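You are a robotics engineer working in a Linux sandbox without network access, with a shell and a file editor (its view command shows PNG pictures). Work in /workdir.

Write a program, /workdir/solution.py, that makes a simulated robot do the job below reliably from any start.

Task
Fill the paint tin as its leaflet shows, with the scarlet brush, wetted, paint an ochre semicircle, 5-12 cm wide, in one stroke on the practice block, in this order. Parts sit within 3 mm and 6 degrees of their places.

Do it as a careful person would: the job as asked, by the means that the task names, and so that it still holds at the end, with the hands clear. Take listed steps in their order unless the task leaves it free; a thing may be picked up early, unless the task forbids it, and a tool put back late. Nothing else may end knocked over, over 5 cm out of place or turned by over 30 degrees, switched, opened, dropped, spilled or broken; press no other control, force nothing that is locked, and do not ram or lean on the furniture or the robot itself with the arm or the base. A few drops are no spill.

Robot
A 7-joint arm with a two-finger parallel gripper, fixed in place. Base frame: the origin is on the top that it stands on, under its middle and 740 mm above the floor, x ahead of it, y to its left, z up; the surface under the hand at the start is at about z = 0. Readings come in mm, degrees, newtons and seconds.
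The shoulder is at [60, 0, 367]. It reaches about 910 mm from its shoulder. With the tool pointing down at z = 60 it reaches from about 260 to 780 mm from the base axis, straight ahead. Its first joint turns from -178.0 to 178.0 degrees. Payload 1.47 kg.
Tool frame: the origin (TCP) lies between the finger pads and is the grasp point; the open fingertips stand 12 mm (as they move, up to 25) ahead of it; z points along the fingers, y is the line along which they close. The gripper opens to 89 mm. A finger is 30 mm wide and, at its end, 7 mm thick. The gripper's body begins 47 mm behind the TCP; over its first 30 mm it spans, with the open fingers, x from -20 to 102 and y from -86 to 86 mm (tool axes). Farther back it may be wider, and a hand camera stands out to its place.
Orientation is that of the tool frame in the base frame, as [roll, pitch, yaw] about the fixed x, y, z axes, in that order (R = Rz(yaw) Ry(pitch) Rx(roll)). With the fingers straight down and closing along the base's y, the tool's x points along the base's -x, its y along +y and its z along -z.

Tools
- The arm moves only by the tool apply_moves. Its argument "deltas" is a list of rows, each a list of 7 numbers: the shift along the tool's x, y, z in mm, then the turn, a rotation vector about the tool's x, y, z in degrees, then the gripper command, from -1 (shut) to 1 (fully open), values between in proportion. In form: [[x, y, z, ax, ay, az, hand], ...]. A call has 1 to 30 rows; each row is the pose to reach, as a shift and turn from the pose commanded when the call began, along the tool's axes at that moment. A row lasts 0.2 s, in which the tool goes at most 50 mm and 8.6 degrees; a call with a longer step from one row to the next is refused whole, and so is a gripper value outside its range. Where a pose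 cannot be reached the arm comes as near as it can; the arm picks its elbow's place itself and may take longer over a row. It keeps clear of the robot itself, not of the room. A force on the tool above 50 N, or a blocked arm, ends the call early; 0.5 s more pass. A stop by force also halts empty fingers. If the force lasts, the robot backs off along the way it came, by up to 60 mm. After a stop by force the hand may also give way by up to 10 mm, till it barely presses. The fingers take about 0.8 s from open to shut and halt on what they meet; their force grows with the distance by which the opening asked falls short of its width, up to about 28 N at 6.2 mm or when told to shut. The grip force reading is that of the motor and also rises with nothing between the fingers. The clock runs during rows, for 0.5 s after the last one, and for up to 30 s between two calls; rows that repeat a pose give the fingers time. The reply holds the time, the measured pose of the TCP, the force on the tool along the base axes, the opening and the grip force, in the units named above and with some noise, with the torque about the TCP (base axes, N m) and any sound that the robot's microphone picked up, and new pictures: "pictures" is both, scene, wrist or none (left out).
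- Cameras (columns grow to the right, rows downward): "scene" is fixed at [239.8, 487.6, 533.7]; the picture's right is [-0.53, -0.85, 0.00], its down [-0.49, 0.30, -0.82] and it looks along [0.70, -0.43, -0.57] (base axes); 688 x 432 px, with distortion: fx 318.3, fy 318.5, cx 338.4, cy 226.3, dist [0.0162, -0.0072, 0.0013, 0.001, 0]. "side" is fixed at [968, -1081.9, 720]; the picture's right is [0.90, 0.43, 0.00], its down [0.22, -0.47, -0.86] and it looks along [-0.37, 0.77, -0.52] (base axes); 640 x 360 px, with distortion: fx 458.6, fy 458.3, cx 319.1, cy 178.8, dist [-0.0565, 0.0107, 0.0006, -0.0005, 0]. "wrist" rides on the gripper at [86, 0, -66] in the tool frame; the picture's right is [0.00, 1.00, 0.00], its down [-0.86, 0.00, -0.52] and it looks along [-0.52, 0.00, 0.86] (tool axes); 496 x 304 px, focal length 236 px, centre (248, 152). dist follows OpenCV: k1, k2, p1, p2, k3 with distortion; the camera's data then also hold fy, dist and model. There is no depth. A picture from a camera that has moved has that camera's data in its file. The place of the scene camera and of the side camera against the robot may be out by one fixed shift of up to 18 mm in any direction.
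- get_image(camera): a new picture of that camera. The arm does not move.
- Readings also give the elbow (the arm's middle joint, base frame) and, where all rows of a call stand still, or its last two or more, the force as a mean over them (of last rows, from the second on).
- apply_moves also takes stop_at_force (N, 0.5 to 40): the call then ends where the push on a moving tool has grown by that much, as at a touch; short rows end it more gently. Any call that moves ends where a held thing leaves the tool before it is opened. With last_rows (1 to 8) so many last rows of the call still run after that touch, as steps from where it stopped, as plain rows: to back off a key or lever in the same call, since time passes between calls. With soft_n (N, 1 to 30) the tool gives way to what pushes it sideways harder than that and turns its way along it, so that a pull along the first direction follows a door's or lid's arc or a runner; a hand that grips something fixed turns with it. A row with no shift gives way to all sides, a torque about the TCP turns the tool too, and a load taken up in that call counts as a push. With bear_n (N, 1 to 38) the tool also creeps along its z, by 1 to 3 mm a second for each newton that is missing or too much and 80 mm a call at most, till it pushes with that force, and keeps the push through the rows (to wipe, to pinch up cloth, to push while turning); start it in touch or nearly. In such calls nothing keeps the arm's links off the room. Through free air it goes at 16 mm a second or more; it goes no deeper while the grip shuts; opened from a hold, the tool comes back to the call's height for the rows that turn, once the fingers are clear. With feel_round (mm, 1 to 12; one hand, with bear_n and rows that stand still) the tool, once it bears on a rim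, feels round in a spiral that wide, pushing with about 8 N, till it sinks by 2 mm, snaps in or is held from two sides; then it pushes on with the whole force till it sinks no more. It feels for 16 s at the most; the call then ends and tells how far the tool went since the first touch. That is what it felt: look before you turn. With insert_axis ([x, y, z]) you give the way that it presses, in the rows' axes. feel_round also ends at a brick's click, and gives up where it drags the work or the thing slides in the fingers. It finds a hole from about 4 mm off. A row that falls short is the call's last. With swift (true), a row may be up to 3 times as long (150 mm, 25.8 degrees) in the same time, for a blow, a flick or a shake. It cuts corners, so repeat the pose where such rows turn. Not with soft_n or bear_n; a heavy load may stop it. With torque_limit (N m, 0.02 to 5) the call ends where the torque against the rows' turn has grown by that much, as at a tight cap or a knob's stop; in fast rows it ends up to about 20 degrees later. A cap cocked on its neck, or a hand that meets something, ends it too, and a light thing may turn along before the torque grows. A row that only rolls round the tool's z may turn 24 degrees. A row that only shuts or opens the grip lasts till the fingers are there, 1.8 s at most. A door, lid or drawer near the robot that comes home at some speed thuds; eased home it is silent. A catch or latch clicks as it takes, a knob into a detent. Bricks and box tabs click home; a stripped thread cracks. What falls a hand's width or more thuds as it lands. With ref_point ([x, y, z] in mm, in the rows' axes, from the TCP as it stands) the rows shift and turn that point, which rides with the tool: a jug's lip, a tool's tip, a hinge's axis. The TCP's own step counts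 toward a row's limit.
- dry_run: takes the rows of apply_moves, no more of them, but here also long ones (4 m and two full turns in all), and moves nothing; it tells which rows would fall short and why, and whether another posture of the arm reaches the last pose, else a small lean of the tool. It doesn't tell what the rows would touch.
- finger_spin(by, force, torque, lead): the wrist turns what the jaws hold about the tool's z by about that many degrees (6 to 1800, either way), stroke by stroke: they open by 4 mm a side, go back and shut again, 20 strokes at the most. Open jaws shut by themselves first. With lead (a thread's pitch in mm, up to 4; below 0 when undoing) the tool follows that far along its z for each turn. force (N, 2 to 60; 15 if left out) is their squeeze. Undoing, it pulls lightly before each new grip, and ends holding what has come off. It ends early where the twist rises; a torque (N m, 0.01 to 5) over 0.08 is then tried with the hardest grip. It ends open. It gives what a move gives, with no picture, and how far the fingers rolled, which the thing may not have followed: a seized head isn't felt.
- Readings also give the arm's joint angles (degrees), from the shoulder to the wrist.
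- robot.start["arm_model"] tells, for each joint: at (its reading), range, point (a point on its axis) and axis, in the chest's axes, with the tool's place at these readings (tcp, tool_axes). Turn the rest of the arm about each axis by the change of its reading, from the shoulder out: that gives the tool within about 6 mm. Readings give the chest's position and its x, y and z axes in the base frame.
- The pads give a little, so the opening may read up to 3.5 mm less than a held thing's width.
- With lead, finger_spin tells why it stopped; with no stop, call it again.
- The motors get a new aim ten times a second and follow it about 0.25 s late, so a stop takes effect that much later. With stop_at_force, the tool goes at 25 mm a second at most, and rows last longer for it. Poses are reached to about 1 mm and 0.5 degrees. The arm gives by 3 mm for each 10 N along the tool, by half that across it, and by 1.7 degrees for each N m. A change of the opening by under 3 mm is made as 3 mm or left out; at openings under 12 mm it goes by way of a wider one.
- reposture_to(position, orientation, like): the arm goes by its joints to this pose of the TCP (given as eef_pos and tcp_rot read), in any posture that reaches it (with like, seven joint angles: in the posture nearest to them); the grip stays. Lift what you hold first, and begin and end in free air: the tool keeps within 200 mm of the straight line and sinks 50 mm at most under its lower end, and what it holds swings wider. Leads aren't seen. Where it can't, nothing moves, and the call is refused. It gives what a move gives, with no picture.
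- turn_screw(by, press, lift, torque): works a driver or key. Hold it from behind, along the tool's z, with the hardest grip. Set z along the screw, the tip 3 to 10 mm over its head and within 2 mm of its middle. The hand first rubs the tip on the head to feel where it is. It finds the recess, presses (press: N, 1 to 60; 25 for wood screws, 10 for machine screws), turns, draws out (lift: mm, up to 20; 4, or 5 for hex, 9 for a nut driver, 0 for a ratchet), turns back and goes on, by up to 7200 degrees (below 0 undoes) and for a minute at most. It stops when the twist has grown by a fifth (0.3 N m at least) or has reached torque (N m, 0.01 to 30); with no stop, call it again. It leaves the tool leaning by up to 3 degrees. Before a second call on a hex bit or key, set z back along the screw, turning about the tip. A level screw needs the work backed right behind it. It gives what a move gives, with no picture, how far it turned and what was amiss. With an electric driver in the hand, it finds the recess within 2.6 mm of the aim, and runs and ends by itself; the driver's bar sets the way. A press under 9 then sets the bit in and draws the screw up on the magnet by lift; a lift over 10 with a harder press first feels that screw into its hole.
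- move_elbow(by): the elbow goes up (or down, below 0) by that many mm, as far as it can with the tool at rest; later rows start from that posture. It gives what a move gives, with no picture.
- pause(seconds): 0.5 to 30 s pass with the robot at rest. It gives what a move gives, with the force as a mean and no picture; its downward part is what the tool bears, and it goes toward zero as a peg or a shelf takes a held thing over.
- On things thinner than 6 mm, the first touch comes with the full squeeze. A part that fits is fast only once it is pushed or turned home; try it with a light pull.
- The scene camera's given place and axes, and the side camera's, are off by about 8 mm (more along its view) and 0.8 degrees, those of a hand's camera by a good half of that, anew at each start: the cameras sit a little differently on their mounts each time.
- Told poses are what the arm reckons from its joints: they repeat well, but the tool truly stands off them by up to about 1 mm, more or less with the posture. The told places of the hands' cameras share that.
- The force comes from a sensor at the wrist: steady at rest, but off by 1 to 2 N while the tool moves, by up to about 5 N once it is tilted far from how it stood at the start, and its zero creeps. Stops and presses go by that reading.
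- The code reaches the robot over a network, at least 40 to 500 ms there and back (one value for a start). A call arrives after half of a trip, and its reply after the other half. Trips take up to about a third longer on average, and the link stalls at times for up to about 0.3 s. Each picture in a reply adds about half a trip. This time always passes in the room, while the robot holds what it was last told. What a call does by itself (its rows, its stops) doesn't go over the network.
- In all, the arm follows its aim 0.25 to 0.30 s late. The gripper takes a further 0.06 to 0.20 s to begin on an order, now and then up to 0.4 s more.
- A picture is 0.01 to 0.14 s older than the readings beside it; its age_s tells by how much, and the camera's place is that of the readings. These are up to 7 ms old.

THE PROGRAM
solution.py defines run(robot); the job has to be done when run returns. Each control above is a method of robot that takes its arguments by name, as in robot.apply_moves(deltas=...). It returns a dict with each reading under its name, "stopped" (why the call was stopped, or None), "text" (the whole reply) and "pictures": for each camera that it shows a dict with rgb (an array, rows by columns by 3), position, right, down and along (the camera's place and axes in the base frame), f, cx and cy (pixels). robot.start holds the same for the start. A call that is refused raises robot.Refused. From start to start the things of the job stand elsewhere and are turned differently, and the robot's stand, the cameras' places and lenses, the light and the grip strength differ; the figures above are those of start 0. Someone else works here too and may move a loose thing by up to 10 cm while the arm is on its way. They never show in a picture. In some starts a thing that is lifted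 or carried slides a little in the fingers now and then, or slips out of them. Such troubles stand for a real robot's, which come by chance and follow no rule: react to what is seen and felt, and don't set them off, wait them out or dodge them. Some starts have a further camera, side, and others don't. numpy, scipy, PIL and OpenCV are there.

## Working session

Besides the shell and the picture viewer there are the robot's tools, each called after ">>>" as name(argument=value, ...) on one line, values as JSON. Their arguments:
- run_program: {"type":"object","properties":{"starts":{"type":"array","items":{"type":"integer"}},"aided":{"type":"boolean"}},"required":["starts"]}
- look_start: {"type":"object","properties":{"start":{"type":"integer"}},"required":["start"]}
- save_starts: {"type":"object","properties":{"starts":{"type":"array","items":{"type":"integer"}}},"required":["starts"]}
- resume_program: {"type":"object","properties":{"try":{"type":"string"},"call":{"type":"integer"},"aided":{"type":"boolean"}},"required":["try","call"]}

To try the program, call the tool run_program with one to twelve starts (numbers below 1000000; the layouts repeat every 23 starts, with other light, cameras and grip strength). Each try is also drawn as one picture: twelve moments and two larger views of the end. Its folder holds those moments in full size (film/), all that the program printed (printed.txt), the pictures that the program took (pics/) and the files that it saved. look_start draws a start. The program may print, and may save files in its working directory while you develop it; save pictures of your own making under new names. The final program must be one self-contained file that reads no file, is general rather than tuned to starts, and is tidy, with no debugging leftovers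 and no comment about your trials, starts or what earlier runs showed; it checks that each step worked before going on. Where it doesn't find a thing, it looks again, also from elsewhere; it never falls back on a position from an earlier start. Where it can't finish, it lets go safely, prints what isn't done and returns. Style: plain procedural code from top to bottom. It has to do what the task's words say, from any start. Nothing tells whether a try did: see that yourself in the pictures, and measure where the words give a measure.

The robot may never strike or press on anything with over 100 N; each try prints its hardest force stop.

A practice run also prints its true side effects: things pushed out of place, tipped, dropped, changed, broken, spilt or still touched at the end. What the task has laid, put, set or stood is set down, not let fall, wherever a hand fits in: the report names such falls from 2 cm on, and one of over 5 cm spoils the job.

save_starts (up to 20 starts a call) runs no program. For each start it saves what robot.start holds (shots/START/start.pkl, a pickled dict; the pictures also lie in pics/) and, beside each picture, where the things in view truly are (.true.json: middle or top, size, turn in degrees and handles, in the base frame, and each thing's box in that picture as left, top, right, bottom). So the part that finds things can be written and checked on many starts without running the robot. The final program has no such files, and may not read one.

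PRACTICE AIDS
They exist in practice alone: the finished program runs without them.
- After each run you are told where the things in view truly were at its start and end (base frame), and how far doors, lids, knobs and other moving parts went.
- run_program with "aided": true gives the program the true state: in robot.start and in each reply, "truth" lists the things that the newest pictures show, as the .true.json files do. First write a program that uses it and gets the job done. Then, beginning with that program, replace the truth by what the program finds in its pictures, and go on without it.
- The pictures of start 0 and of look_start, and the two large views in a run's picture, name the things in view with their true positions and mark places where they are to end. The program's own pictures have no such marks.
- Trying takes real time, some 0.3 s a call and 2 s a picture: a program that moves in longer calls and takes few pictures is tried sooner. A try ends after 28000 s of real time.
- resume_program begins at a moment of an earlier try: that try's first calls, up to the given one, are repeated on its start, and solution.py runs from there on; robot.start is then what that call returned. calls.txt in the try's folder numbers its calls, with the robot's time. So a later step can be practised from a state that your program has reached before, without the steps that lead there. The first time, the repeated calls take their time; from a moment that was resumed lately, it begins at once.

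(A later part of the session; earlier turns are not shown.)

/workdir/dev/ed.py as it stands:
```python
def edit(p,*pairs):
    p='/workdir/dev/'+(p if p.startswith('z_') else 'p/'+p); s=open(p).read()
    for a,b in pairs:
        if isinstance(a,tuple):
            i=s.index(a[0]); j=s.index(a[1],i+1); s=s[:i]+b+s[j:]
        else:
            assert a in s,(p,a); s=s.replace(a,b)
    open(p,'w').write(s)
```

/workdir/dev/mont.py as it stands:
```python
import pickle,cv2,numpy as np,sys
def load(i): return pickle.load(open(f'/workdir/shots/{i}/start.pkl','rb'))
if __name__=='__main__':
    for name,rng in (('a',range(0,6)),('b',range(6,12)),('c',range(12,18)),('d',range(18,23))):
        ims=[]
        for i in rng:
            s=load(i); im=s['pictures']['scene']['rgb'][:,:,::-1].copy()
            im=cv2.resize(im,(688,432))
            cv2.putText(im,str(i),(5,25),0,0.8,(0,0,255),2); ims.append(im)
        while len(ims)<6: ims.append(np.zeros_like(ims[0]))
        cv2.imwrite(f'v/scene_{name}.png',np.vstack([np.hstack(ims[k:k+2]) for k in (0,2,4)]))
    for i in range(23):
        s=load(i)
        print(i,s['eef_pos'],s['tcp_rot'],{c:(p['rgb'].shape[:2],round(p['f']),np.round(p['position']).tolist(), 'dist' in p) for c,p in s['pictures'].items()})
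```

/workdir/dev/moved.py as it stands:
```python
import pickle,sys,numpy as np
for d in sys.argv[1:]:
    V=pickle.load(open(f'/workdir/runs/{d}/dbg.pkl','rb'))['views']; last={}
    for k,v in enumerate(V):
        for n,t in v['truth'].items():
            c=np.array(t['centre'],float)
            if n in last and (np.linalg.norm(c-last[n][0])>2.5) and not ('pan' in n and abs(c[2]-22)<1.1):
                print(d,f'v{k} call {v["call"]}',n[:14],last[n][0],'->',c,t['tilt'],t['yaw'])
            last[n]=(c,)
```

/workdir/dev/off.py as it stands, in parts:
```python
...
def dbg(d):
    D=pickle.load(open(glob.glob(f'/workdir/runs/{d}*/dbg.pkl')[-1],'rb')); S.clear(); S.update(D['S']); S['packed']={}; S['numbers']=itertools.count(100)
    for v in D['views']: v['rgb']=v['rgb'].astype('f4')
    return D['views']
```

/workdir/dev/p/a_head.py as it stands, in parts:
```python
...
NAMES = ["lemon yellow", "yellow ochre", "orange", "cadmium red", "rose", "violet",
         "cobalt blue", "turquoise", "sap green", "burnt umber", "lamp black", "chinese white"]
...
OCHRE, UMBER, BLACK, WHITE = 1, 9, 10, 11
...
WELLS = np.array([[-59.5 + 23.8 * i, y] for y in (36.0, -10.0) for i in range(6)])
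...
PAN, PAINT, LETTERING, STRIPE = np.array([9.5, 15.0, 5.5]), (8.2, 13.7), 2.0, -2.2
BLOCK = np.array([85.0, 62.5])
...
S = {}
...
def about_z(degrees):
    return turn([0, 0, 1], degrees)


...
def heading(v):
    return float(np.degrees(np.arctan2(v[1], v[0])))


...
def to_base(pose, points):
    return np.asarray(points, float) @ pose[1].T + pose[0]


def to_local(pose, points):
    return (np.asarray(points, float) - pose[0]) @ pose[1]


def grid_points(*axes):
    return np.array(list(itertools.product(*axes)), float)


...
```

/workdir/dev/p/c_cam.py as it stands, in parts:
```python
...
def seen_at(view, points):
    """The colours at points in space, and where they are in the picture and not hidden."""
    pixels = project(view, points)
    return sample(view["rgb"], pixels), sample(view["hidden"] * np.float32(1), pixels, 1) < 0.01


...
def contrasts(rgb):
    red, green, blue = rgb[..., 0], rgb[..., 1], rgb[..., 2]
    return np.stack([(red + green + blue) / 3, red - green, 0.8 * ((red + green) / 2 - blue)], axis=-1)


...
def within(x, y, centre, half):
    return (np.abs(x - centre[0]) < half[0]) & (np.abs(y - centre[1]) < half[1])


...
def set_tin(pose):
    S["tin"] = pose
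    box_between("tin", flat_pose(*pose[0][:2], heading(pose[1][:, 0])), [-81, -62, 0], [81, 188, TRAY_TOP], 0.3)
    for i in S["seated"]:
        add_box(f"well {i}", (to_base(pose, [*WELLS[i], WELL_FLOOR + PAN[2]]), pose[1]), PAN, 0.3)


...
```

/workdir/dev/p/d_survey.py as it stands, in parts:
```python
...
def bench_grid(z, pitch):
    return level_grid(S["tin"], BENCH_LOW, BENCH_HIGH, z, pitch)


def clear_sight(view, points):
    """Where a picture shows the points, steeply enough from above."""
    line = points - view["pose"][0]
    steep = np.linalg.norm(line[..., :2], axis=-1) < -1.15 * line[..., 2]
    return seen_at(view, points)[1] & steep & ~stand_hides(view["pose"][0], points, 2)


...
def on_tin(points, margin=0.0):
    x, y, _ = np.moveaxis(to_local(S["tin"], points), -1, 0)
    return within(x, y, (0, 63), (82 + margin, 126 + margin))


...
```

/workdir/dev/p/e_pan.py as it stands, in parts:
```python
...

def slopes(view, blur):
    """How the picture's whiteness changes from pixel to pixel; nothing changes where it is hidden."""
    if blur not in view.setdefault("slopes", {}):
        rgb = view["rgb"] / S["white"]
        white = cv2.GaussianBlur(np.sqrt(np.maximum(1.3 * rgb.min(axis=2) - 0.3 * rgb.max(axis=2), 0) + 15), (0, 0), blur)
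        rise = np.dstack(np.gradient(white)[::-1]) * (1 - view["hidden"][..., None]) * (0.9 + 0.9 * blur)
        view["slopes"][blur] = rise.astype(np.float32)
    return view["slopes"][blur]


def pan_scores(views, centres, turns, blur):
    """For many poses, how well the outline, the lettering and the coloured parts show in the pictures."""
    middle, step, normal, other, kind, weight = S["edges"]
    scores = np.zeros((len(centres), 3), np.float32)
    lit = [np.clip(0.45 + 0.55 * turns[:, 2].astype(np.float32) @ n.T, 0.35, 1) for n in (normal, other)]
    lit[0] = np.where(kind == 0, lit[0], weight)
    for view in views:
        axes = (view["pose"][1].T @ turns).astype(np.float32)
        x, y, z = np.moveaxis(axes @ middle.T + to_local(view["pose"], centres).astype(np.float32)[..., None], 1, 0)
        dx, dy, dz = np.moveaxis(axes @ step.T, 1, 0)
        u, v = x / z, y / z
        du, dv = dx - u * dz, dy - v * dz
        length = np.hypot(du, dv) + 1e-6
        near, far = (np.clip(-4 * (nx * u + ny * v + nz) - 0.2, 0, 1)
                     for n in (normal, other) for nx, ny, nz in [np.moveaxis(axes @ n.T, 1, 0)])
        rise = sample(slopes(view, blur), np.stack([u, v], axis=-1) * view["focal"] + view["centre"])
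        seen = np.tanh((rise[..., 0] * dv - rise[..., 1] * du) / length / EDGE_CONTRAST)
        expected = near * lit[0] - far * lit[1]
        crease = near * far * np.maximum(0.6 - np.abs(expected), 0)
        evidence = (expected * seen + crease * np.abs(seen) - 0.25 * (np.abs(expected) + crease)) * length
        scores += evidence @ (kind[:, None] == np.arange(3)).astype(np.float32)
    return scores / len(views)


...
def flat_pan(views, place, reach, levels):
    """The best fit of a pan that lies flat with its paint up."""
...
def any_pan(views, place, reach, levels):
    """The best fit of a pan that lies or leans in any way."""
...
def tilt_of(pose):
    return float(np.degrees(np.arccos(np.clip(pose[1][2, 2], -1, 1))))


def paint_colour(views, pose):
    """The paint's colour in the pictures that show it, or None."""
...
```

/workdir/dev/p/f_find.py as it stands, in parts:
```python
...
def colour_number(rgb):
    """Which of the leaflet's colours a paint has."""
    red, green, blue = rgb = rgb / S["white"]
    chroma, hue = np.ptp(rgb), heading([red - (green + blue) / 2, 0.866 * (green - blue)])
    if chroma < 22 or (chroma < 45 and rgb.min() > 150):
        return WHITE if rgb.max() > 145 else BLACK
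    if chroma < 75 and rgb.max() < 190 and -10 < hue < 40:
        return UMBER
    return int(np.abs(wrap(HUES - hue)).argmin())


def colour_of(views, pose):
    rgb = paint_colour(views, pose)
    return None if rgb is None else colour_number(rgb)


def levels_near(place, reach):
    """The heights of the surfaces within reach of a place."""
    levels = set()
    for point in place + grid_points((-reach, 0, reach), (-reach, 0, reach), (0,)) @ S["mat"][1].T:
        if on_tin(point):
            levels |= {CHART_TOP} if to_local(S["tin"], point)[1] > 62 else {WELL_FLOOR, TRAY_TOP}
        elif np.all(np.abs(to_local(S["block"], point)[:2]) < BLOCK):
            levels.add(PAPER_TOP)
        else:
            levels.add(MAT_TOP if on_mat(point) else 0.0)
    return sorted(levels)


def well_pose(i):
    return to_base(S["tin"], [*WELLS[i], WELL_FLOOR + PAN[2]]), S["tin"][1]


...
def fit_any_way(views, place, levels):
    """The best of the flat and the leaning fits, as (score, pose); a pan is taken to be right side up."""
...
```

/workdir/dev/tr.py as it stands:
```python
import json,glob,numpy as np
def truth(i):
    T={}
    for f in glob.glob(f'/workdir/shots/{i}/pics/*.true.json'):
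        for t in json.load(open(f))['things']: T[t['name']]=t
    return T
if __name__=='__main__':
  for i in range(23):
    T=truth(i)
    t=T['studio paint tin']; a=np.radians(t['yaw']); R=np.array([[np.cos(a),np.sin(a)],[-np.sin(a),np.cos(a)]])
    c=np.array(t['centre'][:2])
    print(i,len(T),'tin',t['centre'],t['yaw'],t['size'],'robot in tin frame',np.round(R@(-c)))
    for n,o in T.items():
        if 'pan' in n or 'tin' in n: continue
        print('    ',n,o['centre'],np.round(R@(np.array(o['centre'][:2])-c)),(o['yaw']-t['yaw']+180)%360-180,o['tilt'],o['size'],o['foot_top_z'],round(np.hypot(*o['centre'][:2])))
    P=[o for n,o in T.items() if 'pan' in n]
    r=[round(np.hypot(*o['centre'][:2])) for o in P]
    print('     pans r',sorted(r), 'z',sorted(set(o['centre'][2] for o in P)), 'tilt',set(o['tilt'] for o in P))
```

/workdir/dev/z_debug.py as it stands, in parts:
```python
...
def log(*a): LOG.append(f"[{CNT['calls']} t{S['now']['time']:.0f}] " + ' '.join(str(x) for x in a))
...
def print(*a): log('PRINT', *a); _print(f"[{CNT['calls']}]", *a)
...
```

```bash
cd /workdir && cat dev/off.py; cat dev/p/d_survey.py; python3 dev/moved.py runs/035_start38 | cut -c1-200
```

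```text
import sys,glob,pickle,time
sys.path.insert(0,'/workdir/dev')
for f in sorted(glob.glob('/workdir/dev/p/[a-y]_*.py')): exec(compile(open(f).read(),f,'exec'))
from mont import load
from tr import truth
np.set_printoptions(suppress=True,precision=2,linewidth=170)
def offline(i):
    s=load(i); S.clear(); S.update(now=s, grip=1.0, load=None, boxes={}, packed={}, hands={}, mount=np.zeros(6), seated=set(), pans=[], chance=np.random.default_rng(0), edges=pan_edges())
    learn_arm(s); stand_obstacles(); return s

import json
def data(i):
    f=sorted(glob.glob(f'/workdir/runs/*_start{i}/data.pkl'))[-1]; D=pickle.load(open(f,'rb')); offline(i); S['mount']=D['mount']; set_tin(D['tin'])
    for v in D['survey']+D['cup']+[v for n,vs in D['close'] for v in vs]: v['rgb']=v['rgb'].astype('f4')
    S['white']=white_balance(D['survey'])
    return D
def picview(d,n,gap=88.8):
    p=json.load(open(f'{d}/pics/{n}_wrist.json')); p['rgb']=cv2.imread(f'{d}/pics/{n}_wrist.png')[:,:,::-1]
    v=make_view(p); R=v['told'][1]@CAMERA_AXES.T
    return hand_view(p,(v['told'][0]-R@CAMERA_AT,R),gap)
def picnames(d): return sorted(f.split('/')[-1].split('_')[0] for f in glob.glob(d+'/pics/*_wrist.png'))
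def tile(ims,cols,name='a'):
    ims=[np.clip(i,0,255).astype('u1') for i in ims]
    while len(ims)%cols: ims.append(ims[0]*0)
    cv2.imwrite(f'/workdir/v/{name}.png',np.vstack([np.hstack(ims[k:k+cols]) for k in range(0,len(ims),cols)])[:,:,::-1])
def dbg(d):
    D=pickle.load(open(glob.glob(f'/workdir/runs/{d}*/dbg.pkl')[-1],'rb')); S.clear(); S.update(D['S']); S['packed']={}; S['numbers']=itertools.count(100)
    for v in D['views']: v['rgb']=v['rgb'].astype('f4')
    return D['views']
# ---------------------------------------------------------------- the bench

def bench_grid(z, pitch):
    return level_grid(S["tin"], BENCH_LOW, BENCH_HIGH, z, pitch)


def clear_sight(view, points):
    """Where a picture shows the points, steeply enough from above."""
    line = points - view["pose"][0]
    steep = np.linalg.norm(line[..., :2], axis=-1) < -1.15 * line[..., 2]
    return seen_at(view, points)[1] & steep & ~stand_hides(view["pose"][0], points, 2)


def survey(height, slant=None):
    """Pictures from above that together show the bench within the arm's reach."""
    cells = bench_grid(10, 10)
    wanted = (np.linalg.norm(cells - S["shoulder"] * [1, 1, 0], axis=2) < 900) & ~stand_hides(cells + 900 * UP, cells, 15)
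    views = []
    for _ in range(16):
        density = cv2.GaussianBlur(wanted.astype(np.float32), (0, 0), 6, borderType=cv2.BORDER_CONSTANT) * wanted
        if density.max() < 0.05:
            break
        target = cells.reshape(-1, 3)[density.argmax()]
        wanted &= np.linalg.norm(cells - target, axis=2) > 40
        try:
            views.append(look_at(target, height, slant))
        except Trouble:
            continue
        wanted &= cv2.erode(clear_sight(views[-1], cells).astype(np.uint8), np.ones((5, 5), np.uint8)) == 0
    return views


def draw_block(x, y):
    """The block's border, leaving out the middle that gets painted."""
    return painted(x, [(within(x, y, (0, 0), BLOCK + 14), MAT_GREY), (within(x, y, (0, 0), BLOCK), 235),
                       (within(x, y, (0, 0), BLOCK - 11), np.nan)])


def draw_cup(x, y):
    off = np.abs(np.hypot(x, y) - CUP_RADIUS + 1.7)
    return painted(x, [(off < 7, (90, 98, 95)), (off < 1.7, (165, 178, 170))])


def draw_tube(x, y):
    return painted(x, [(within(x, y, (0, 0), (58, 5)) | within(x, y, (0, 0), (28, 11)), (90, 98, 95)),
                       (within(x, y, (0, 0), (50.5, 4)), (200, 195, 190)),
                       (within(np.abs(x), y, (BAND + 1, 0), (1.9, 4.5)), (55, 52, 52))])


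def draw_brush(x, y):
    """The brush about its middle, with the tip towards -x."""
    body = np.abs(y) < np.interp(x, [-100, -90, -83, -54, -25, 0, 100], [0.3, 3.3, 2.5, 3.6, 5.1, 5, 2.2], 0, 0)
    return painted(x, [(within(x, y, (0, 0), (107, 7)), (95, 100, 97)), (body, (85, 65, 58)),
                       (body & (x > -83), (185, 183, 178)), (body & (x > -54), (160, 38, 48))])


# For each thing: its drawing, the drawing's radius and height, after what turn it looks the same, the
# least score that counts as found, and the half size of the box that holds it.
THINGS = {"block": (draw_block, 128, PAPER_TOP, 180, 0.7, (*BLOCK, PAPER_TOP / 2)),
          "cup": (draw_cup, 40, CUP_TOP, 1, 0.35, (CUP_RADIUS, CUP_RADIUS, CUP_TOP / 2)),
          "tube": (draw_tube, 60, TUBE_LEVEL, 180, 0.45, (51, 5, 14.5)),
          "brush": (draw_brush, 108, BRUSH_LEVEL, 360, 0.55, (101, 5.5, 16.5))}


def set_thing(name, pose):
    S[name] = pose
    half = THINGS[name][5]
    add_box(name, (pose[0] * [1, 1, 0] + UP * half[2], pose[1]), half, 0.5 if name == "block" else 3)


def note_rests(name):
    places, half = RESTS[name]
    for x in places:
        add_box(f"rest {x}", (to_base(S[name], [x, 0, half[2]]), S[name][1]), half, 0.5)


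def refine_thing(name, views, pose, z=None, stages=((8, 1.0, 1.0), (1.5, 0.5, 0.4))):
    draw, radius, level, period = THINGS[name][:4]
    for reach, pitch, step in stages:
        yaws = step * np.arange(-2, 3) if period > 1 else [0]
        score, pose = best_matches(views, draw, radius, z or level, pose, reach, pitch, yaws)[0]
    return score, pose


def locate_thing(name, views, frame, reach):
    """A thing's pose within reach of a frame's origin, or None."""
    draw, radius, level, period, needed = THINGS[name][:5]
    found = best_matches(views, draw, radius, level, frame, reach, 2.5, np.arange(0, period, 4), 2,
                         lambda points: taken(points, name))
    found = [refine_thing(name, views, pose, stages=[(5, 1.0, 1.0)]) for _, pose in found]
    score, pose = max(found, key=lambda match: match[0])
    return pose if score > needed else None


def find_again(name, distance):
    """Look for a thing where it was, and failing that all over the bench: the picture from close by."""
    for _ in range(2):
        view = look_at(S[name][0] + UP * THINGS[name][2], distance)
        pose = locate_thing(name, [view], S[name], 20)
        if pose is not None:
            set_thing(name, pose)
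            return view
        pose = locate_thing(name, survey(300), (S["tin"][0] * [1, 1, 0], S["tin"][1]), 450)
        if pose is not None:
            set_thing(name, pose)
    raise Trouble(f"the {name} was not found")


def on_tin(points, margin=0.0):
    x, y, _ = np.moveaxis(to_local(S["tin"], points), -1, 0)
    return within(x, y, (0, 63), (82 + margin, 126 + margin))


def white_balance(views):
    """How the camera shows white, from the chart in the lid, as factors near 1."""
    paper = to_base(S["tin"], grid_points(SWATCHES[WHITE, 0] + np.arange(-4, 5, 2),
                                          SWATCHES[WHITE, 1] + np.arange(-10, 11, 2), (CHART_TOP,)))
    whites = [np.median(rgb, axis=0) for view in views for rgb, visible in [seen_at(view, paper)] if visible.all()]
    white = min(whites, key=max, default=np.ones(3))
    return (white / white.mean()).astype(np.float32)


def warmth(rgb):
    rgb = rgb / S["white"]
    return (rgb[..., 0] - rgb[..., 2]) / (rgb.sum(axis=-1) + 30)


def find_mat(views):
    """Measure the mat that the tin lies on, and the leaflet that leans behind it."""
    points = bench_grid(MAT_TOP, 1.5)
    rgb, known = from_above(views, points)
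    grey = np.median(warmth(rgb[known & on_tin(points, 25) & ~on_tin(points, 8)]))
    plain = known & (warmth(rgb) < grey + 0.05) & (rgb[..., 0] < 215) | on_tin(points)
    plain = cv2.morphologyEx(plain.astype(np.uint8), cv2.MORPH_CLOSE, np.ones((3, 3), np.uint8))
    plain = cv2.morphologyEx(plain, cv2.MORPH_OPEN, np.ones((31, 31), np.uint8))
    labels = cv2.connectedComponents(plain)[1]
    spots = to_local(S["tin"], points[labels == np.median(labels[on_tin(points)])])[:, :2]
    centre, _, yaw = cv2.minAreaRect(spots.astype(np.float32))
    yaw = wrap(yaw, 90)
    spots = (spots - centre) @ about_z(yaw)[:2, :2]
    S["mat"] = to_base(S["tin"], [*centre, 0]) * [1, 1, 0], S["tin"][1] @ about_z(yaw)
    S["mat half"] = half = np.abs(spots).max(axis=0) + 0.7
    box_between("mat", S["mat"], [*-half, 0], [*half, MAT_TOP], 0.5)

    points = level_grid(S["mat"], (-half[0], half[1] + 12), (half[0], half[1] + 100), 0, 1.5)
    rgb, known = from_above(views, points)
    wood = np.median(warmth(rgb[:6][known[:6]]))
    paper = (known & (warmth(rgb) < 0.55 * wood)).astype(np.uint8)
    paper = cv2.morphologyEx(cv2.medianBlur(paper, 3), cv2.MORPH_OPEN, np.ones((3, 41), np.uint8))
    rows = np.nonzero(paper.sum(axis=1) > 120)[0]
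    if len(rows):
        foot = to_local(S["mat"], points[rows[0]])
        run = foot[paper[rows[0]:rows[0] + 12].any(axis=0), 0]
        leaflet_box(S["mat"], min(run.min(), run.max() - 430) - 8, max(run.max(), run.min() + 430) + 8, foot[0, 1] - 1)


def leaflet_box(frame, left, right, foot):
    box_between("leaflet", (to_base(frame, [0, foot, 0]), frame[1] @ about_x(-LEAFLET_LEAN)),
                [left, 0, 0], [right, 120, 330], 2)


def room_obstacles():
    """Keep off the leaflet, the wall and its shelf behind the lid, and above the things not yet located."""
    leaflet_box(S["tin"], -280, 280, 255)
    box_between("wall", S["tin"], [-2000, 490, 0], [2000, 600, 2000], 10)
    box_between("shelf", S["tin"], [-2000, 165, 670], [2000, 600, 900], 5)
    keep_above(CUP_TOP + 5)


def keep_above(height):
    box_between("clutter", S["tin"], [-700, -400, 0], [700, 400, height])


def on_mat(point, margin=0.0):
    return bool(np.all(np.abs(to_local(S["mat"], point)[:2]) < S["mat half"] + margin))


def taken(points, but=None):
    """Where the tin and the other things that are known stand."""
    covered = on_tin(points, 4)
    for name, extra in (("block", 3), ("cup", 8), ("tube", 7), ("brush", 9), ("leaflet", 7)):
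        if name in S["boxes"] and name != but:
            centre, axes, half, _ = S["boxes"][name]
            covered |= np.all(np.abs(to_local((centre, axes), points)) < half + [3, extra, 60], axis=-1)
    return covered


def peaks_of(strength, points, least):
    strength = cv2.GaussianBlur(strength, (0, 0), 4.5)
    peaks = (strength == cv2.dilate(strength, np.ones((25, 25), np.uint8))) & (strength > least)
    return list(points[peaks][np.argsort(-strength[peaks])])


def standing_out(rgb):
    """How much each spot differs from its surroundings both along and across, which straight edges do not."""
    changes = []
    for line in (np.ones((1, 41), np.uint8), np.ones((41, 1), np.uint8)):
        ground = [cv2.morphologyEx(cv2.morphologyEx(rgb, first, line), second, line)
                  for first, second in itertools.permutations((cv2.MORPH_OPEN, cv2.MORPH_CLOSE))]
        change = contrasts(rgb - (ground[0] + ground[1]) / 2)
        change[..., 0] *= np.where(change[..., 0] > 0, 1.0, 0.7)
        changes.append(np.linalg.norm(change, axis=2))
    return np.minimum(*changes)


def loose_spots(views):
    """Places where something new of a pan's size stands out from the bench, the clearest first."""
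    points = bench_grid(14, 1.5)
    free = ~taken(points)
    total, weights = np.zeros(free.shape), np.full(free.shape, 1e-6)
    for view in views:
        clear = clear_sight(view, points) & free
        if clear.any():
            weight = clear * np.exp(-(np.linalg.norm((points - view["pose"][0])[..., :2], axis=2) / 130) ** 2)
            total += weight * np.minimum(standing_out(filled(seen_at(view, points)[0], clear)), 70)
            weights += weight
    for pan in S["pans"]:
        total[np.linalg.norm((points - pan["pose"][0])[..., :2], axis=2) < 18] = 0
    return peaks_of(total / weights, points, 14)


def new_spots(before, view):
    """Places where something has come to lie since an earlier picture from the same posture."""
    points = bench_grid(18, 1.5)
    clear = clear_sight(view, points) & clear_sight(before, points)
    for i in S["seated"]:
        clear &= ~within(*np.moveaxis(to_local(S["tin"], points)[..., :2], -1, 0), WELLS[i], PAN + 7)
    change = np.linalg.norm(contrasts(seen_at(view, points)[0] - seen_at(before, points)[0]), axis=2)
    standing = np.reshape(loose_spots([view]), (-1, 3))
    return [spot for spot in peaks_of(np.minimum(change, 70) * clear, points, 14)
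            if taken(spot) or np.any(np.linalg.norm(standing - spot, axis=1) < 18)]

Traceback (most recent call last):
  File "/workdir/dev/moved.py", line 3, in <module>
    V=pickle.load(open(f'/workdir/runs/{d}/dbg.pkl','rb'))['views']; last={}
                  ~~~~^^^^^^^^^^^^^^^^^^^^^^^^^^^^^^^^^^^
FileNotFoundError: [Errno 2] No such file or directory: '/workdir/runs/runs/035_start38/dbg.pkl'
```

```bash
cd /workdir && python3 - <<'EOF'
import pickle,cv2,numpy as np
D=pickle.load(open('runs/035_start38/dbg.pkl','rb')); V=D['views']
ims=[]
for k in (23,50,51,52,53,54):
    im=V[k]['rgb'][:,:,::-1].copy(); cv2.putText(im,str(k),(4,16),0,.55,(255,0,0)); ims.append(im)
cv2.imwrite('v/a.png',np.vstack([np.hstack(ims[i:i+2]) for i in range(0,6,2)]))
EOF
```

```text
(no output)
```

View /workdir/v/a.png

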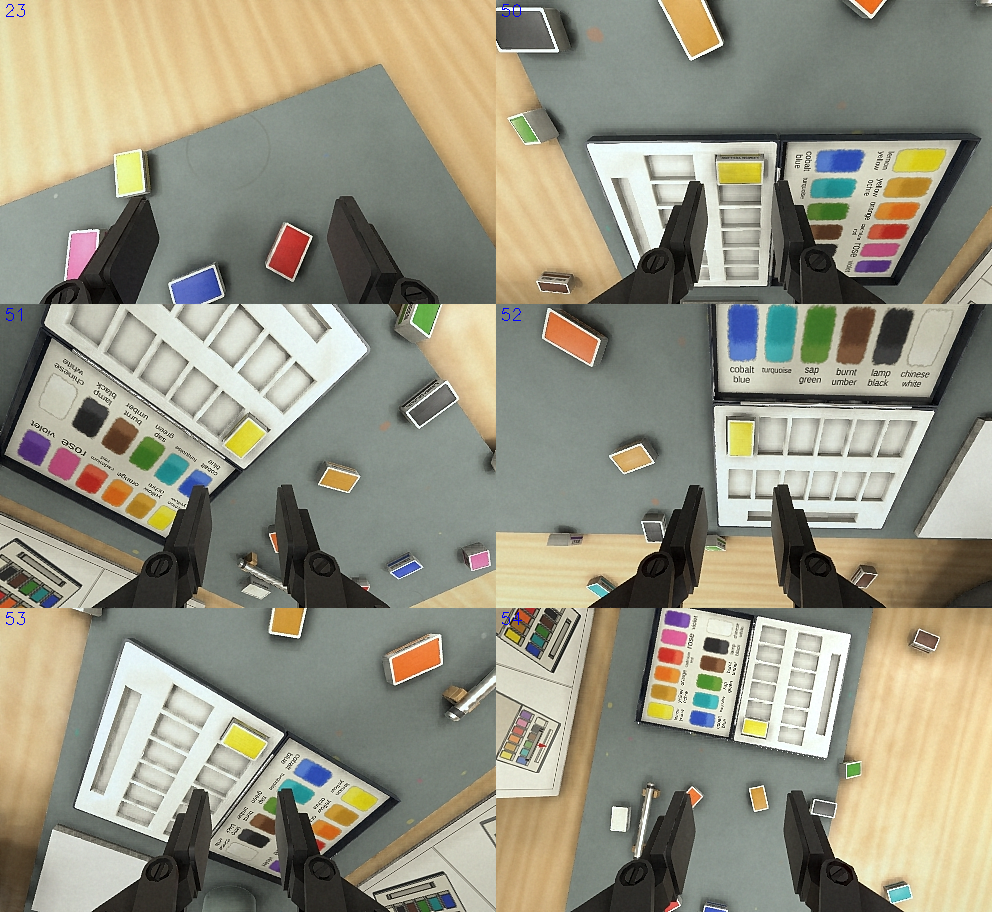

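```bash
cd /workdir && cat > dev/t31.py <<'EOF'
exec(open('dev/off.py').read())
import re
V=dbg('035_start38'); S['seated']=set(); S['pans']=[]
set_tin(V[53]['tin']); c,R=well_pose(0)
for ks in ([50],[51],[52],[53],[51,52,53]):
    vs=[V[k] for k in ks]
    print(ks,'true',pan_scores(vs,c[None],R[None],0.6).round(), end=' ')
    s,p,parts=flat_pan(vs,c,11,levels_near(c,26)); print('flat',round(s),to_local((c,R),p[0]),parts.round(), end=' ')
    s,p,parts=any_pan(vs,c,11,levels_near(c,26)); print('any',round(s),to_local((c,R),p[0]),round(tilt_of(p)),parts.round())
# colour check on all seatings
for d in sorted(glob.glob('runs/028_*')+glob.glob('runs/031_*')+glob.glob('runs/035_*')):
    V=dbg(d.split('/')[-1]); L=open(d+'/log.txt').read().splitlines(); out=[]
    for a,b in zip(L,L[1:]):
        m=re.search(r'sits (\d+)',b)
        if m:
            k=int(re.search(r'v(\d+)',a)[1]); i=int(m[1]); S['tin']=V[min(k+1,len(V)-1)]['tin']
            res=[]
            for off in ((0,0),(3.5,0),(0,3.5),(-3.5,0),(0,-3.5)):
                pts=to_base(well_pose(i),grid_points(np.linspace(-6,6,5)+off[0],np.linspace(-11.5,11.5,7)+off[1],(PAN[2],)))
                rgb,vis=seen_at(V[k],pts); res.append(sum(colour_number(x)!=i for x in rgb[vis]))
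            out.append(f"{i}:{res[0]}/{min(res[1:])}"+('' if vis.all() else 'h'))
    print(d[5:],' '.join(out))
EOF
python3 dev/t31.py
```

```text
[50] true [[-44.  -0.  68.]] flat 21 [-12.6    9.5   -3.34] [ 22.  -1. -74.] any 80 [ 1.53  0.35 -0.84] 8 [ 5.  1. 74.]
[51] true [[-35.  -1.  61.]] flat 25 [-5.5   2.37  5.66] [ 28.  -3. -54.] any 87 [0.01 0.37 2.38] 10 [27. -0. 61.]
[52] true [[ 5.  0. 58.]] flat 26 [-9.41 11.08 -3.34] [ 26.   0. -46.] any 93 [ 0.62 -1.45 -2.33] 10 [33.  0. 60.]
[53] true [[-40.   2.  68.]] flat 22 [-7.27 10.27  5.66] [ 24.  -2. -20.] any 108 [0.1  0.42 2.33] 10 [49. -1. 60.]
[51, 52, 53] true [[-23.   0.  62.]] flat 13 [-9.78  8.07 -3.34] [ 14.  -2. -38.] any 59 [ 1.31  1.5  -0.67] 11 [ 3.  0. 56.]
028_start18 0:0/5 1:6/8 2:0/5 3:3/7 4:0/5 5:0/5 6:0/5 7:0/5 8:0/5 9:4/7 10:0/1 11:0/0
028_start22 0:0/5 1:0/5 2:0/5 3:0/5 4:0/5 5:0/5 6:0/5 7:0/5 8:0/5 9:8/10 10:0/5 11:0/0
028_start4 0:0/5 1:0/5 2:0/5 3:0/5 4:0/5 5:0/5 6:0/5 7:0/5 8:0/5 9:1/5 10:0/5 11:0/0
031_start23 0:0/5 1:0/5 2:0/5 3:0/5 4:0/5 5:0/5 6:0/5 7:0/5 8:0/5 9:3/5 10:0/0 11:0/0
031_start25 0:0/5 1:0/5 2:0/5 3:0/5 4:0/5 5:0/5 6:0/5 7:0/5 8:0/5 9:4/7 10:0/5 11:0/0
031_start26 0:0/5 1:0/5 2:0/5 3:0/5 4:0/5 5:0/5 6:0/5 7:0/5 8:0/5 9:3/6 10:0/0 11:0/0
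031_start28 0:0/5 1:4/7 2:0/5 3:0/5 4:0/5 5:0/5 6:0/5 7:0/5 8:0/5 9:11/11 10:0/5 11:0/0
031_start29 0:0/5 1:0/5 2:0/5 3:5/5 4:0/5 5:0/5 6:0/5 7:0/5 8:0/5 9:6/7 10:0/0 11:0/0
031_start39 0:0/5 1:0/5 2:0/5 3:0/5 4:0/5 5:0/5 6:0/5 7:0/5 8:0/5 9:8/10 10:0/2 11:0/0
035_start24 0:0/5 1:1/5 2:0/5 3:0/5 4:0/5 5:0/5 6:0/5 7:0/5 8:0/5 9:0/5 10:0/5 11:0/0
035_start30 0:0/5 1:2/5 2:0/5 3:0/5 4:0/5 5:0/5 6:0/5 7:0/5 8:0/5 9:4/6 10:0/0 11:0/0
035_start31 0:0/5 1:0/5 2:0/5 3:2/5 4:0/5 5:0/5 6:0/5 7:0/5 8:0/5 9:6/8 10:0/0 11:0/0
035_start32 0:0/5 1:0/5 2:0/5 3:0/5 4:0/5 5:0/5 6:0/5 7:0/5 8:0/5 9:7/10 10:0/0 11:0/0
035_start34 0:0/5 1:0/5 2:0/5 3:0/5 4:0/5 5:0/5 6:0/5 7:0/5 8:0/5 9:8/9 10:0/2 11:0/0
035_start35 0:0/5 1:0/5 2:0/5 3:0/5 4:0/5 5:0/5 6:0/5 7:0/5 8:0/5 9:0/5 10:0/5 11:0/0
035_start36 0:0/5 1:0/5 2:0/5 3:0/5 4:0/5 5:0/5 6:0/5 7:0/5 8:0/5 9:14/14 10:0/0 11:0/0
035_start38 0:0/5 1:0/5 2:0/5
```

```bash
cd /workdir && cat > dev/t32.py <<'EOF'
exec(open('dev/off.py').read())
import re
rows={i:[] for i in range(12)}
for d in sorted(glob.glob('runs/028_*')+glob.glob('runs/031_*')+glob.glob('runs/035_*')):
    V=dbg(d.split('/')[-1]); L=open(d+'/log.txt').read().splitlines(); out=[]
    for a,b in zip(L,L[1:]):
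        m=re.search(r'sits (\d+)',b)
        if m:
            k=int(re.search(r'v(\d+)',a)[1]); i=int(m[1]); S['tin']=V[min(k+1,len(V)-1)]['tin']
            rgb=paint_colour([V[k]],well_pose(i))/S['white']; r,g,bl=rgb
            res=[]
            for off in ((0,0),(3.5,0),(0,3.5),(-3.5,0),(0,-3.5)):
                pts=to_base(well_pose(i),grid_points(np.linspace(-6,6,5)+off[0],np.linspace(-11.5,11.5,7)+off[1],(PAN[2],)))
                x,vis=seen_at(V[k],pts); w=x.min(axis=1); res.append(int((w>np.median(w)+30).sum()))
            rows[i].append((np.ptp(rgb),heading([r-(g+bl)/2,0.866*(g-bl)]),rgb.max(),rgb.min(),res[0],min(res[1:])))
for i,r in rows.items():
    r=np.array(r); print(i,NAMES[i][:8],'chroma',r[:,0].min().round(),r[:,0].max().round(),'hue',r[:,1].min().round(),r[:,1].max().round(),'max',r[:,2].min().round(),r[:,2].max().round(),'min',r[:,3].min().round(),r[:,3].max().round(),'bad',r[:,4].max(),'shifted',r[:,5].min())
print(np.array(rows[9]).round()[:,:4].T)
EOF
python3 dev/t32.py
```

```text
0 lemon ye chroma 132.0 167.0 hue 54.0 55.0 max 179.0 232.0 min 41.0 66.0 bad 2.0 shifted 5.0
1 yellow o chroma 86.0 115.0 hue 35.0 36.0 max 129.0 179.0 min 41.0 69.0 bad 1.0 shifted 0.0
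2 orange chroma 130.0 157.0 hue 16.0 18.0 max 170.0 204.0 min 36.0 50.0 bad 1.0 shifted 5.0
3 cadmium  chroma 94.0 122.0 hue -0.0 1.0 max 143.0 182.0 min 42.0 67.0 bad 1.0 shifted 0.0
4 rose chroma 82.0 111.0 hue -32.0 -27.0 max 153.0 214.0 min 70.0 110.0 bad 1.0 shifted 0.0
5 violet chroma 54.0 77.0 hue -100.0 -96.0 max 101.0 151.0 min 47.0 79.0 bad 2.0 shifted 0.0
6 cobalt b chroma 100.0 138.0 hue -129.0 -127.0 max 159.0 232.0 min 52.0 93.0 bad 1.0 shifted 3.0
7 turquois chroma 89.0 110.0 hue -175.0 -171.0 max 140.0 183.0 min 47.0 77.0 bad 1.0 shifted 0.0
8 sap gree chroma 55.0 70.0 hue 108.0 112.0 max 104.0 142.0 min 48.0 77.0 bad 2.0 shifted 0.0
9 burnt um chroma 25.0 40.0 hue 10.0 18.0 max 94.0 123.0 min 63.0 83.0 bad 3.0 shifted 2.0
10 lamp bla chroma 1.0 4.0 hue -127.0 11.0 max 55.0 85.0 min 53.0 81.0 bad 3.0 shifted 3.0
11 chinese  chroma 2.0 13.0 hue -6.0 50.0 max 169.0 214.0 min 163.0 211.0 bad 0.0 shifted 0.0
[[ 35.  28.  37.  30.  34.  31.  28.  30.  31.  39.  34.  31.  27.  26.  40.  25.]
 [ 15.  10.  18.  13.  13.  15.  13.  15.  13.  14.  15.  14.  10.  13.  14.  15.]
 [ 98. 102. 112. 106. 101. 101. 105.  98. 105. 119.  99.  94. 104. 102. 123.  97.]
 [ 63.  73.  75.  75.  68.  70.  77.  68.  74.  80.  65.  63.  77.  76.  83.  72.]]
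```

```bash
cd /workdir && python3 - <<'EOF'
import glob,re
for f in sorted(glob.glob('runs/0[123]*/log.txt')):
    if 'start38' in f: continue
    for l in open(f):
        m=re.search(r'examine \[\s*(\S+)\s+(\S+)',l)
        if m and abs(float(m[1]))<90 and -70<float(m[2])<195: print(f[5:16],l.strip()[:150])
EOF
cat > dev/t33.py <<'EOF'
exec(open('dev/off.py').read())
import re
rows={9:[],10:[],11:[]}
for d in sorted(glob.glob('runs/028_*')+glob.glob('runs/031_*')+glob.glob('runs/035_*')+glob.glob('runs/032_*')):
    V=dbg(d.split('/')[-1])
    for v in V:
        for i in rows:
            t=v['truth'].get(NAMES[i]+' whole pan')
            if t and t['tilt']==0:
                c=np.array(t['centre'],float)
                if 60<np.linalg.norm(v['pose'][0]-c)<200 and not on_tin(c):
                    rgb=paint_colour([v],(c,about_z(t['yaw'])))
                    if rgb is not None: rgb=rgb/S['white']; r,g,bl=rgb; rows[i].append((np.ptp(rgb),heading([r-(g+bl)/2,0.866*(g-bl)]),rgb.max()))
for i,r in rows.items():
    r=np.array(r); print(i,len(r),np.percentile(r,[0,2,10,50,90,98,100],axis=0).round().T)
EOF
python3 dev/t33.py
```

```text
019_start20 [323 t599] examine [66. 14. 18.] v78 (5, 0, 48) | violet whole p d[ 0.8 -0.1  0.5] tilt 0 yaw 47.0
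028_start18 [335 t707] examine [-32.8 -10.4  76.3] v91 None
028_start18 [348 t733] examine [-33.  -23.5  18. ] v96 (7, 0, 6) | turquoise whol d[-2.2 -0.7  0.5] tilt 0 yaw 6.0
031_start39 [189 t353] examine [-31.9  35.2  75.9] v55 None
031_start39 [200 t374] examine [-31.5  15.5  18. ] v60 (1, 0, 94) | yellow ochre w d[ 0.7 -0.1  0.5] tilt 0 yaw -86.0
035_start35 [277 t549] examine [-77.8   8.2  76.4] v72 None
9 162 [[   9.   26.   29.   41.   52.   58.   61.]
 [-128.    8.    9.   14.   18.   19.   19.]
 [  78.   87.   94.  125.  152.  164.  184.]]
10 177 [[   0.    1.    2.    3.    6.    8.    9.]
 [-139. -132. -124.  -96.   -6.   19.  176.]
 [  43.   46.   52.   79.  117.  136.  147.]]
11 129 [[   0.    1.    2.    7.   18.   31.   36.]
 [-165. -159. -149. -115.   43.  100.  179.]
 [ 112.  168.  204.  236.  262.  274.  277.]]
```

```bash
cd /workdir && python3 - <<'EOF'
exec(open('/workdir/dev/ed.py').read())
edit('e_pan.py',("""    lit[0] = np.where(kind == 0, lit[0], weight)
""","""    ground = (on_tin(centres) | on_block(centres))[:, None] * np.float32(GROUND)
    lit = np.where(kind == 0, lit[0] - ground, weight), lit[1] - ground
"""),("def slopes(view","GROUND = 0.9\n\n\ndef slopes(view"))
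edit('d_survey.py',("def white_balance(","""def on_block(points):
    return np.all(np.abs(to_local(S["block"], points)[..., :2]) < BLOCK, axis=-1)


def white_balance("""))
edit('f_find.py',("""elif np.all(np.abs(to_local(S["block"], point)[:2]) < BLOCK):""","elif on_block(point):"),
("""    if chroma < 22 or (chroma < 45 and rgb.min() > 150):
        return WHITE if rgb.max() > 145 else BLACK""","""    if chroma < np.interp(rgb.min(), [100, 150], [16, 45]):
        return WHITE if rgb.max() > 155 else BLACK"""))
EOF
cat > dev/t34.py <<'EOF'
exec(open('dev/off.py').read())
cases=[('035_start38',53,(-59.5,36),'lemon'),('035_start38',57,(-58.5,36.5),'lemon'),('019_start20',78,(66,14),'violet'),('028_start18',96,(-33,-23.5),'turq'),('031_start39',60,(-31.5,15.5),'ochre'),
 ('035_start38',60,(-36,134),None),('035_start38',63,(-12,80),None),('035_start38',66,(9,78.5),None),('035_start38',69,(-58.5,81.5),None),('035_start38',89,(15,60.5),None),('035_start38',92,(40.5,62),None),('035_start38',126,(36,62),None),('035_start38',134,(16.5,62),None),('035_start38',106,(57,60.5),None)]
for d,k,xy,name in cases:
    V=dbg(d); S['tin']=V[k]['tin']; c=to_base(S['tin'],[*xy,20]); vs=V[k-2:k+1]; out=[]
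    t=[t for n,t in V[k]['truth'].items() if name and name in n]
    for GROUND in (0,0.6,0.9):
        s,p=fit_any_way(vs,c,levels_near(c,26))
        out.append(f"{s:.0f} t{tilt_of(p):.0f} c{colour_of(vs,p)} "+(str((p[0]-t[0]['centre']).round(1)) if t else ''))
    print(d,k,name,' | '.join(out))
EOF
python3 dev/t34.py
```

```text
035_start38 53 lemon 24 t92 cNone [ 3.6 12.4  2. ] | 73 t0 c0 [ 0.7  0.  -0.5] | 84 t0 c0 [ 0.5 -0.2 -2.5]
035_start38 57 lemon 62 t0 c0 [ 0.6 -0.6 -0.5] | 68 t0 c0 [ 0.5 -0.2 -2.5] | 79 t0 c0 [ 0.3 -0.1 -2.5]
019_start20 78 violet 77 t0 c5 [-0.8  0.2 -0.5] | 70 t0 c5 [-0.8  0.1 -0.5] | 64 t0 c5 [-0.7  0.1 -0.5]
028_start18 96 turq 72 t0 c7 [ 2.2  0.7 -0.5] | 64 t0 c7 [ 2.2  0.6 -0.5] | 56 t0 c7 [ 2.3  0.6 -0.5]
031_start39 60 ochre 74 t0 c1 [-0.6  0.1 -0.5] | 61 t0 c1 [-0.6  0.1 -0.5] | 51 t0 c1 [-0.7  0.1 -0.5]
035_start38 60 None 15 t134 cNone  | 7 t51 c11  | 16 t86 c7 
035_start38 63 None 19 t133 cNone  | 18 t87 cNone  | 24 t87 cNone 
035_start38 66 None 20 t80 c10  | 24 t87 c10  | 23 t96 c10 
035_start38 69 None 25 t12 c11  | 11 t104 cNone  | 21 t87 cNone 
035_start38 89 None 21 t78 c10  | 32 t96 cNone  | 31 t92 c10 
035_start38 92 None 29 t90 c10  | 30 t96 cNone  | 28 t93 c10 
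035_start38 126 None 36 t75 c10  | 39 t94 c10  | 41 t81 cNone 
035_start38 134 None 35 t90 c10  | 39 t94 c10  | 43 t78 c10 
035_start38 106 None 15 t0 c11  | 27 t96 cNone  | 26 t97 cNone 
```

```bash
cd /workdir && grep -n "def contrasts" -A8 dev/p/*.py | cut -c1-150; grep -n "def look" -A28 dev/p/c_cam.py | cut -c1-170 | head -70; cat > dev/t35.py <<'EOF'
exec(open('dev/off.py').read())
V=dbg(sys.argv[1]); L=open(glob.glob(f'runs/{sys.argv[1]}*/log.txt')[0]).read().splitlines()
first=int(re.search(r' v(\d+)',[l for l in L if 'examine' in l][0])[1]) if (re:=__import__('re')) else 0
def tol(before,view):
    points = bench_grid(18, 1.5)
    clear = clear_sight(view, points) & clear_sight(before, points)
    for i in view["seated"]:
        clear &= ~within(*np.moveaxis(to_local(S["tin"], points)[..., :2], -1, 0), WELLS[i], PAN + 7)
    now,then=seen_at(view, points)[0],seen_at(before, points)[0]; k=np.ones((3,3),'u1')
    old=np.linalg.norm(contrasts(now-then),axis=2)
    new=np.linalg.norm(contrasts(now-np.clip(now,cv2.erode(then,k),cv2.dilate(then,k))),axis=2)
    out=[]
    T=np.array([t['centre'] for n,t in view['truth'].items() if 'pan' in n],float); N=[n[:5] for n in view['truth'] if 'pan' in n]
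    for ch in (old,new):
        st=cv2.GaussianBlur(np.minimum(ch,70)*clear,(0,0),4.5); pk=(st==cv2.dilate(st,np.ones((25,25),'u1')))&(st>12)
        o=np.argsort(-st[pk])[:9]; s=''
        for p,x in zip(points[pk][o],st[pk][o]):
            d=np.linalg.norm(T[:,:2]-p[:2],axis=1); s+=f" {tuple(to_local(S['tin'],p)[:2].round().astype(int).tolist())}{x:.0f}{'*'+N[d.argmin()] if d.min()<15 else ''}"
        out.append(s.replace(', ',','))
    return out
n=0
for k in range(first+1,len(V)):
    for j in range(first-2):
        if np.linalg.norm(V[k]['pose'][0]-V[j]['pose'][0])<5 and np.abs(V[k]['pose'][1]-V[j]['pose'][1]).max()<.03:
            o=tol(V[j],V[k]); n+=1
            if n<9: print(k,j,'old',o[0]); print('      new',o[1])
EOF
python3 dev/t35.py 035_start38; python3 dev/t35.py 035_start35
```

```text
dev/p/c_cam.py:118:def contrasts(rgb):
dev/p/c_cam.py-119-    red, green, blue = rgb[..., 0], rgb[..., 1], rgb[..., 2]
dev/p/c_cam.py-120-    return np.stack([(red + green + blue) / 3, red - green, 0.8 * ((red + green) / 2 - blue)], axis=-1)
dev/p/c_cam.py-121-
dev/p/c_cam.py-122-
dev/p/c_cam.py-123-def from_above(views, points):
dev/p/c_cam.py-124-    """The colours at level points, each from the picture that shows it most steeply, and where any does."""
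dev/p/c_cam.py-125-    rgb, nearest = np.zeros(points.shape, np.float32), np.full(points.shape[:-1], np.inf)
dev/p/c_cam.py-126-    for view in views:
39:def look():
40-    reply = command("apply_moves", deltas=[[0, 0, 0, 0, 0, 0, S["grip"]]], pictures="wrist")
41-    return {**hand_view(reply["pictures"]["wrist"], tool_pose(), opening()), "posture": joints()}
42-
43-
44-def project(view, points, pose=None):
45-    local = to_local(pose or view["pose"], points)
46-    return local[..., :2] / np.maximum(local[..., 2:], 1.0) * view["focal"] + view["centre"]
47-
48-
49-def sight_line(view, pixel):
50-    flat = (np.asarray(pixel, float) - view["centre"]) / view["focal"]
51-    return np.concatenate([flat, np.ones_like(flat[..., :1])], axis=-1) @ view["pose"][1].T
52-
53-
54-def on_level(view, pixel, z):
55-    origin, line = view["pose"][0], sight_line(view, pixel)
56-    return origin + line * (z - origin[2]) / line[..., 2:]
57-
58-
59-def sample(image, pixels, outside=0):
60-    """An image's values at pixel positions (an array of any shape whose last axis is column, row)."""
61-    flat = pixels.reshape(-1, 2).astype(np.float32)
62-    count = len(flat)
63-    flat = np.r_[flat, np.zeros((-count % 1024, 2), np.float32)].reshape(-1, 1024, 2)
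64-    values = cv2.remap(image, flat, None, cv2.INTER_LINEAR, borderValue=(outside,) * 4)
65-    return values.reshape(-1, *image.shape[2:])[:count].reshape(pixels.shape[:-1] + image.shape[2:])
66-
67-
--
79:def look_posture(target, distance, slant=None, aside=0.0):
80-    """A posture that has the target in the clear part of the picture, seen along about the given direction."""
81-    slant = -UP if slant is None else unit(slant)
82-    outward = heading(target - S["shoulder"])
83-    options = []
84-    for yaw, tilt in itertools.product(range(-180, 180, 20), (-30, -15, 0, 15, 30, 45, 60)):
85-        R = hand_down(outward + yaw, tilt)
86-        line = R @ CAMERA_AXES @ unit([0, -0.08 + aside, 1])
87-        off = np.degrees(np.arccos(np.clip(line @ slant, -1, 1)))
88-        options.append((off + 0.15 * abs(tilt), target - distance * line - R @ CAMERA_AT, R))
89-    best = (np.inf, None)
90-    for cost, p, R in sorted(options, key=lambda option: option[0]):
91-        if cost > best[0] - 3:
92-            break
93-        q = posture_for(p, R, opening(), load=S["load"], room=12)
94-        if q is not None and not stand_hides(p + R @ CAMERA_AT, target):
95-            best = min(best, (cost + 0.35 * effort(q), q), key=lambda option: option[0])
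96-    return best[1]
97-
98-
99-def stand_hides(eye, points, margin=8.0):
100-    """Where the robot's own stand lies between the eye and the points."""
101-    hidden = np.zeros(np.shape(points)[:-1], bool)
102-    for name in ("stand", "foot", "column"):
103-        centre, _, half, _ = S["boxes"][name]
104-        ends = np.array([centre + side * (half + margin) - points for side in (-1, 1)]) / (eye - points + 1e-9)
105-        hidden |= np.maximum(ends.min(axis=0).max(axis=-1), 0) < np.minimum(ends.max(axis=0).min(axis=-1), 1)
106-    return hidden
107-
--
109:def look_at(target, distance, slant=None, aside=0.0):
110-    for farther in (0, 40, 90, 160):
111-        q = look_posture(np.asarray(target, float), distance + farther, slant, aside)
112-        if q is not None:
113-            travel(q)
114-            return look()
115-    raise Trouble("no place to look from")
116-
117-
118-def contrasts(rgb):
54 15 old  (-59,36)64*lemon (10,77)31 (-58,80)31 (-14,79)30 (-36,132)30 (-60,132)29 (27,290)26 (32,135)25 (24,-2)25
      new  (-59,36)57*lemon (-125,-166)20 (-166,-204)19 (-132,-252)19 (66,-41)19 (-69,-253)19 (31,-150)19 (-65,-43)19 (-81,-214)19
70 14 old  (-59,29)58*lemon (144,281)30 (15,290)26 (36,138)21 (27,59)21 (10,136)21 (-165,147)16 (46,21)15 (21,22)15
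      new  (-58,34)51*lemon
83 10 old  (144,278)23 (17,290)18 (40,60)17 (15,60)16 (278,-66)16 (63,273)16 (60,101)14 (262,-19)14 (267,22)14
      new 
95 14 old  (-57,30)59*lemon (12,290)23 (3,60)19 (56,138)17 (55,59)16 (-10,138)16 (11,137)16 (-167,149)15 (188,89)15
      new  (-59,35)51*lemon
107 13 old  (259,8)20 (231,290)19 (250,38)19 (208,35)19 (210,-22)19 (152,4)18 (327,83)18 (436,56)18 (450,118)17
      new  (259,8)17 (207,-31)17 (152,4)16 (450,116)15 (450,76)15 (450,22)14 (450,157)14 (432,248)13 (344,290)13
113 15 old  (-59,36)64*lemon (-12,79)29 (-36,132)28 (-60,80)28 (38,136)23 (96,-152)21*burnt (0,23)21 (-19,23)21 (-88,-94)20*sap g
      new  (-59,35)57*lemon (-165,290)15 (-67,-252)15 (66,-44)15 (-132,-253)15 (-177,-204)15 (-120,-166)15 (-150,-182)15 (32,-151)15
123 15 old  (-145,16)64 (-164,113)32 (36,62)19 (-14,79)17 (-34,134)17 (-117,290)16 (-60,79)16 (96,-152)15*burnt (-167,152)15
      new  (-146,14)48 (-162,113)14
131 10 old  (17,62)19 (44,62)18 (246,89)16 (208,89)15 (327,95)15 (123,118)13 (20,24)13 (290,89)13 (153,113)12
      new 
82 14 old  (-315,17)65 (-188,27)65 (-357,95)65 (-202,82)63 (-354,-39)60 (-240,-22)57 (-284,204)32 (-240,254)12
      new  (-314,16)55 (-186,24)54 (-201,83)54 (-351,-43)45 (-357,95)45 (-237,-25)41 (-282,204)19
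83 16 old  (-179,-99)66 (-189,26)65 (-318,17)65 (-242,-32)64 (-279,-42)63*turqu (-354,-43)62 (-362,95)61 (-206,77)54 (-14,65)24
      new  (-279,-42)63*turqu (-318,15)55 (-243,-34)55 (-189,24)55 (-180,-92)48 (-356,-43)44 (-206,79)44 (-362,95)42
```

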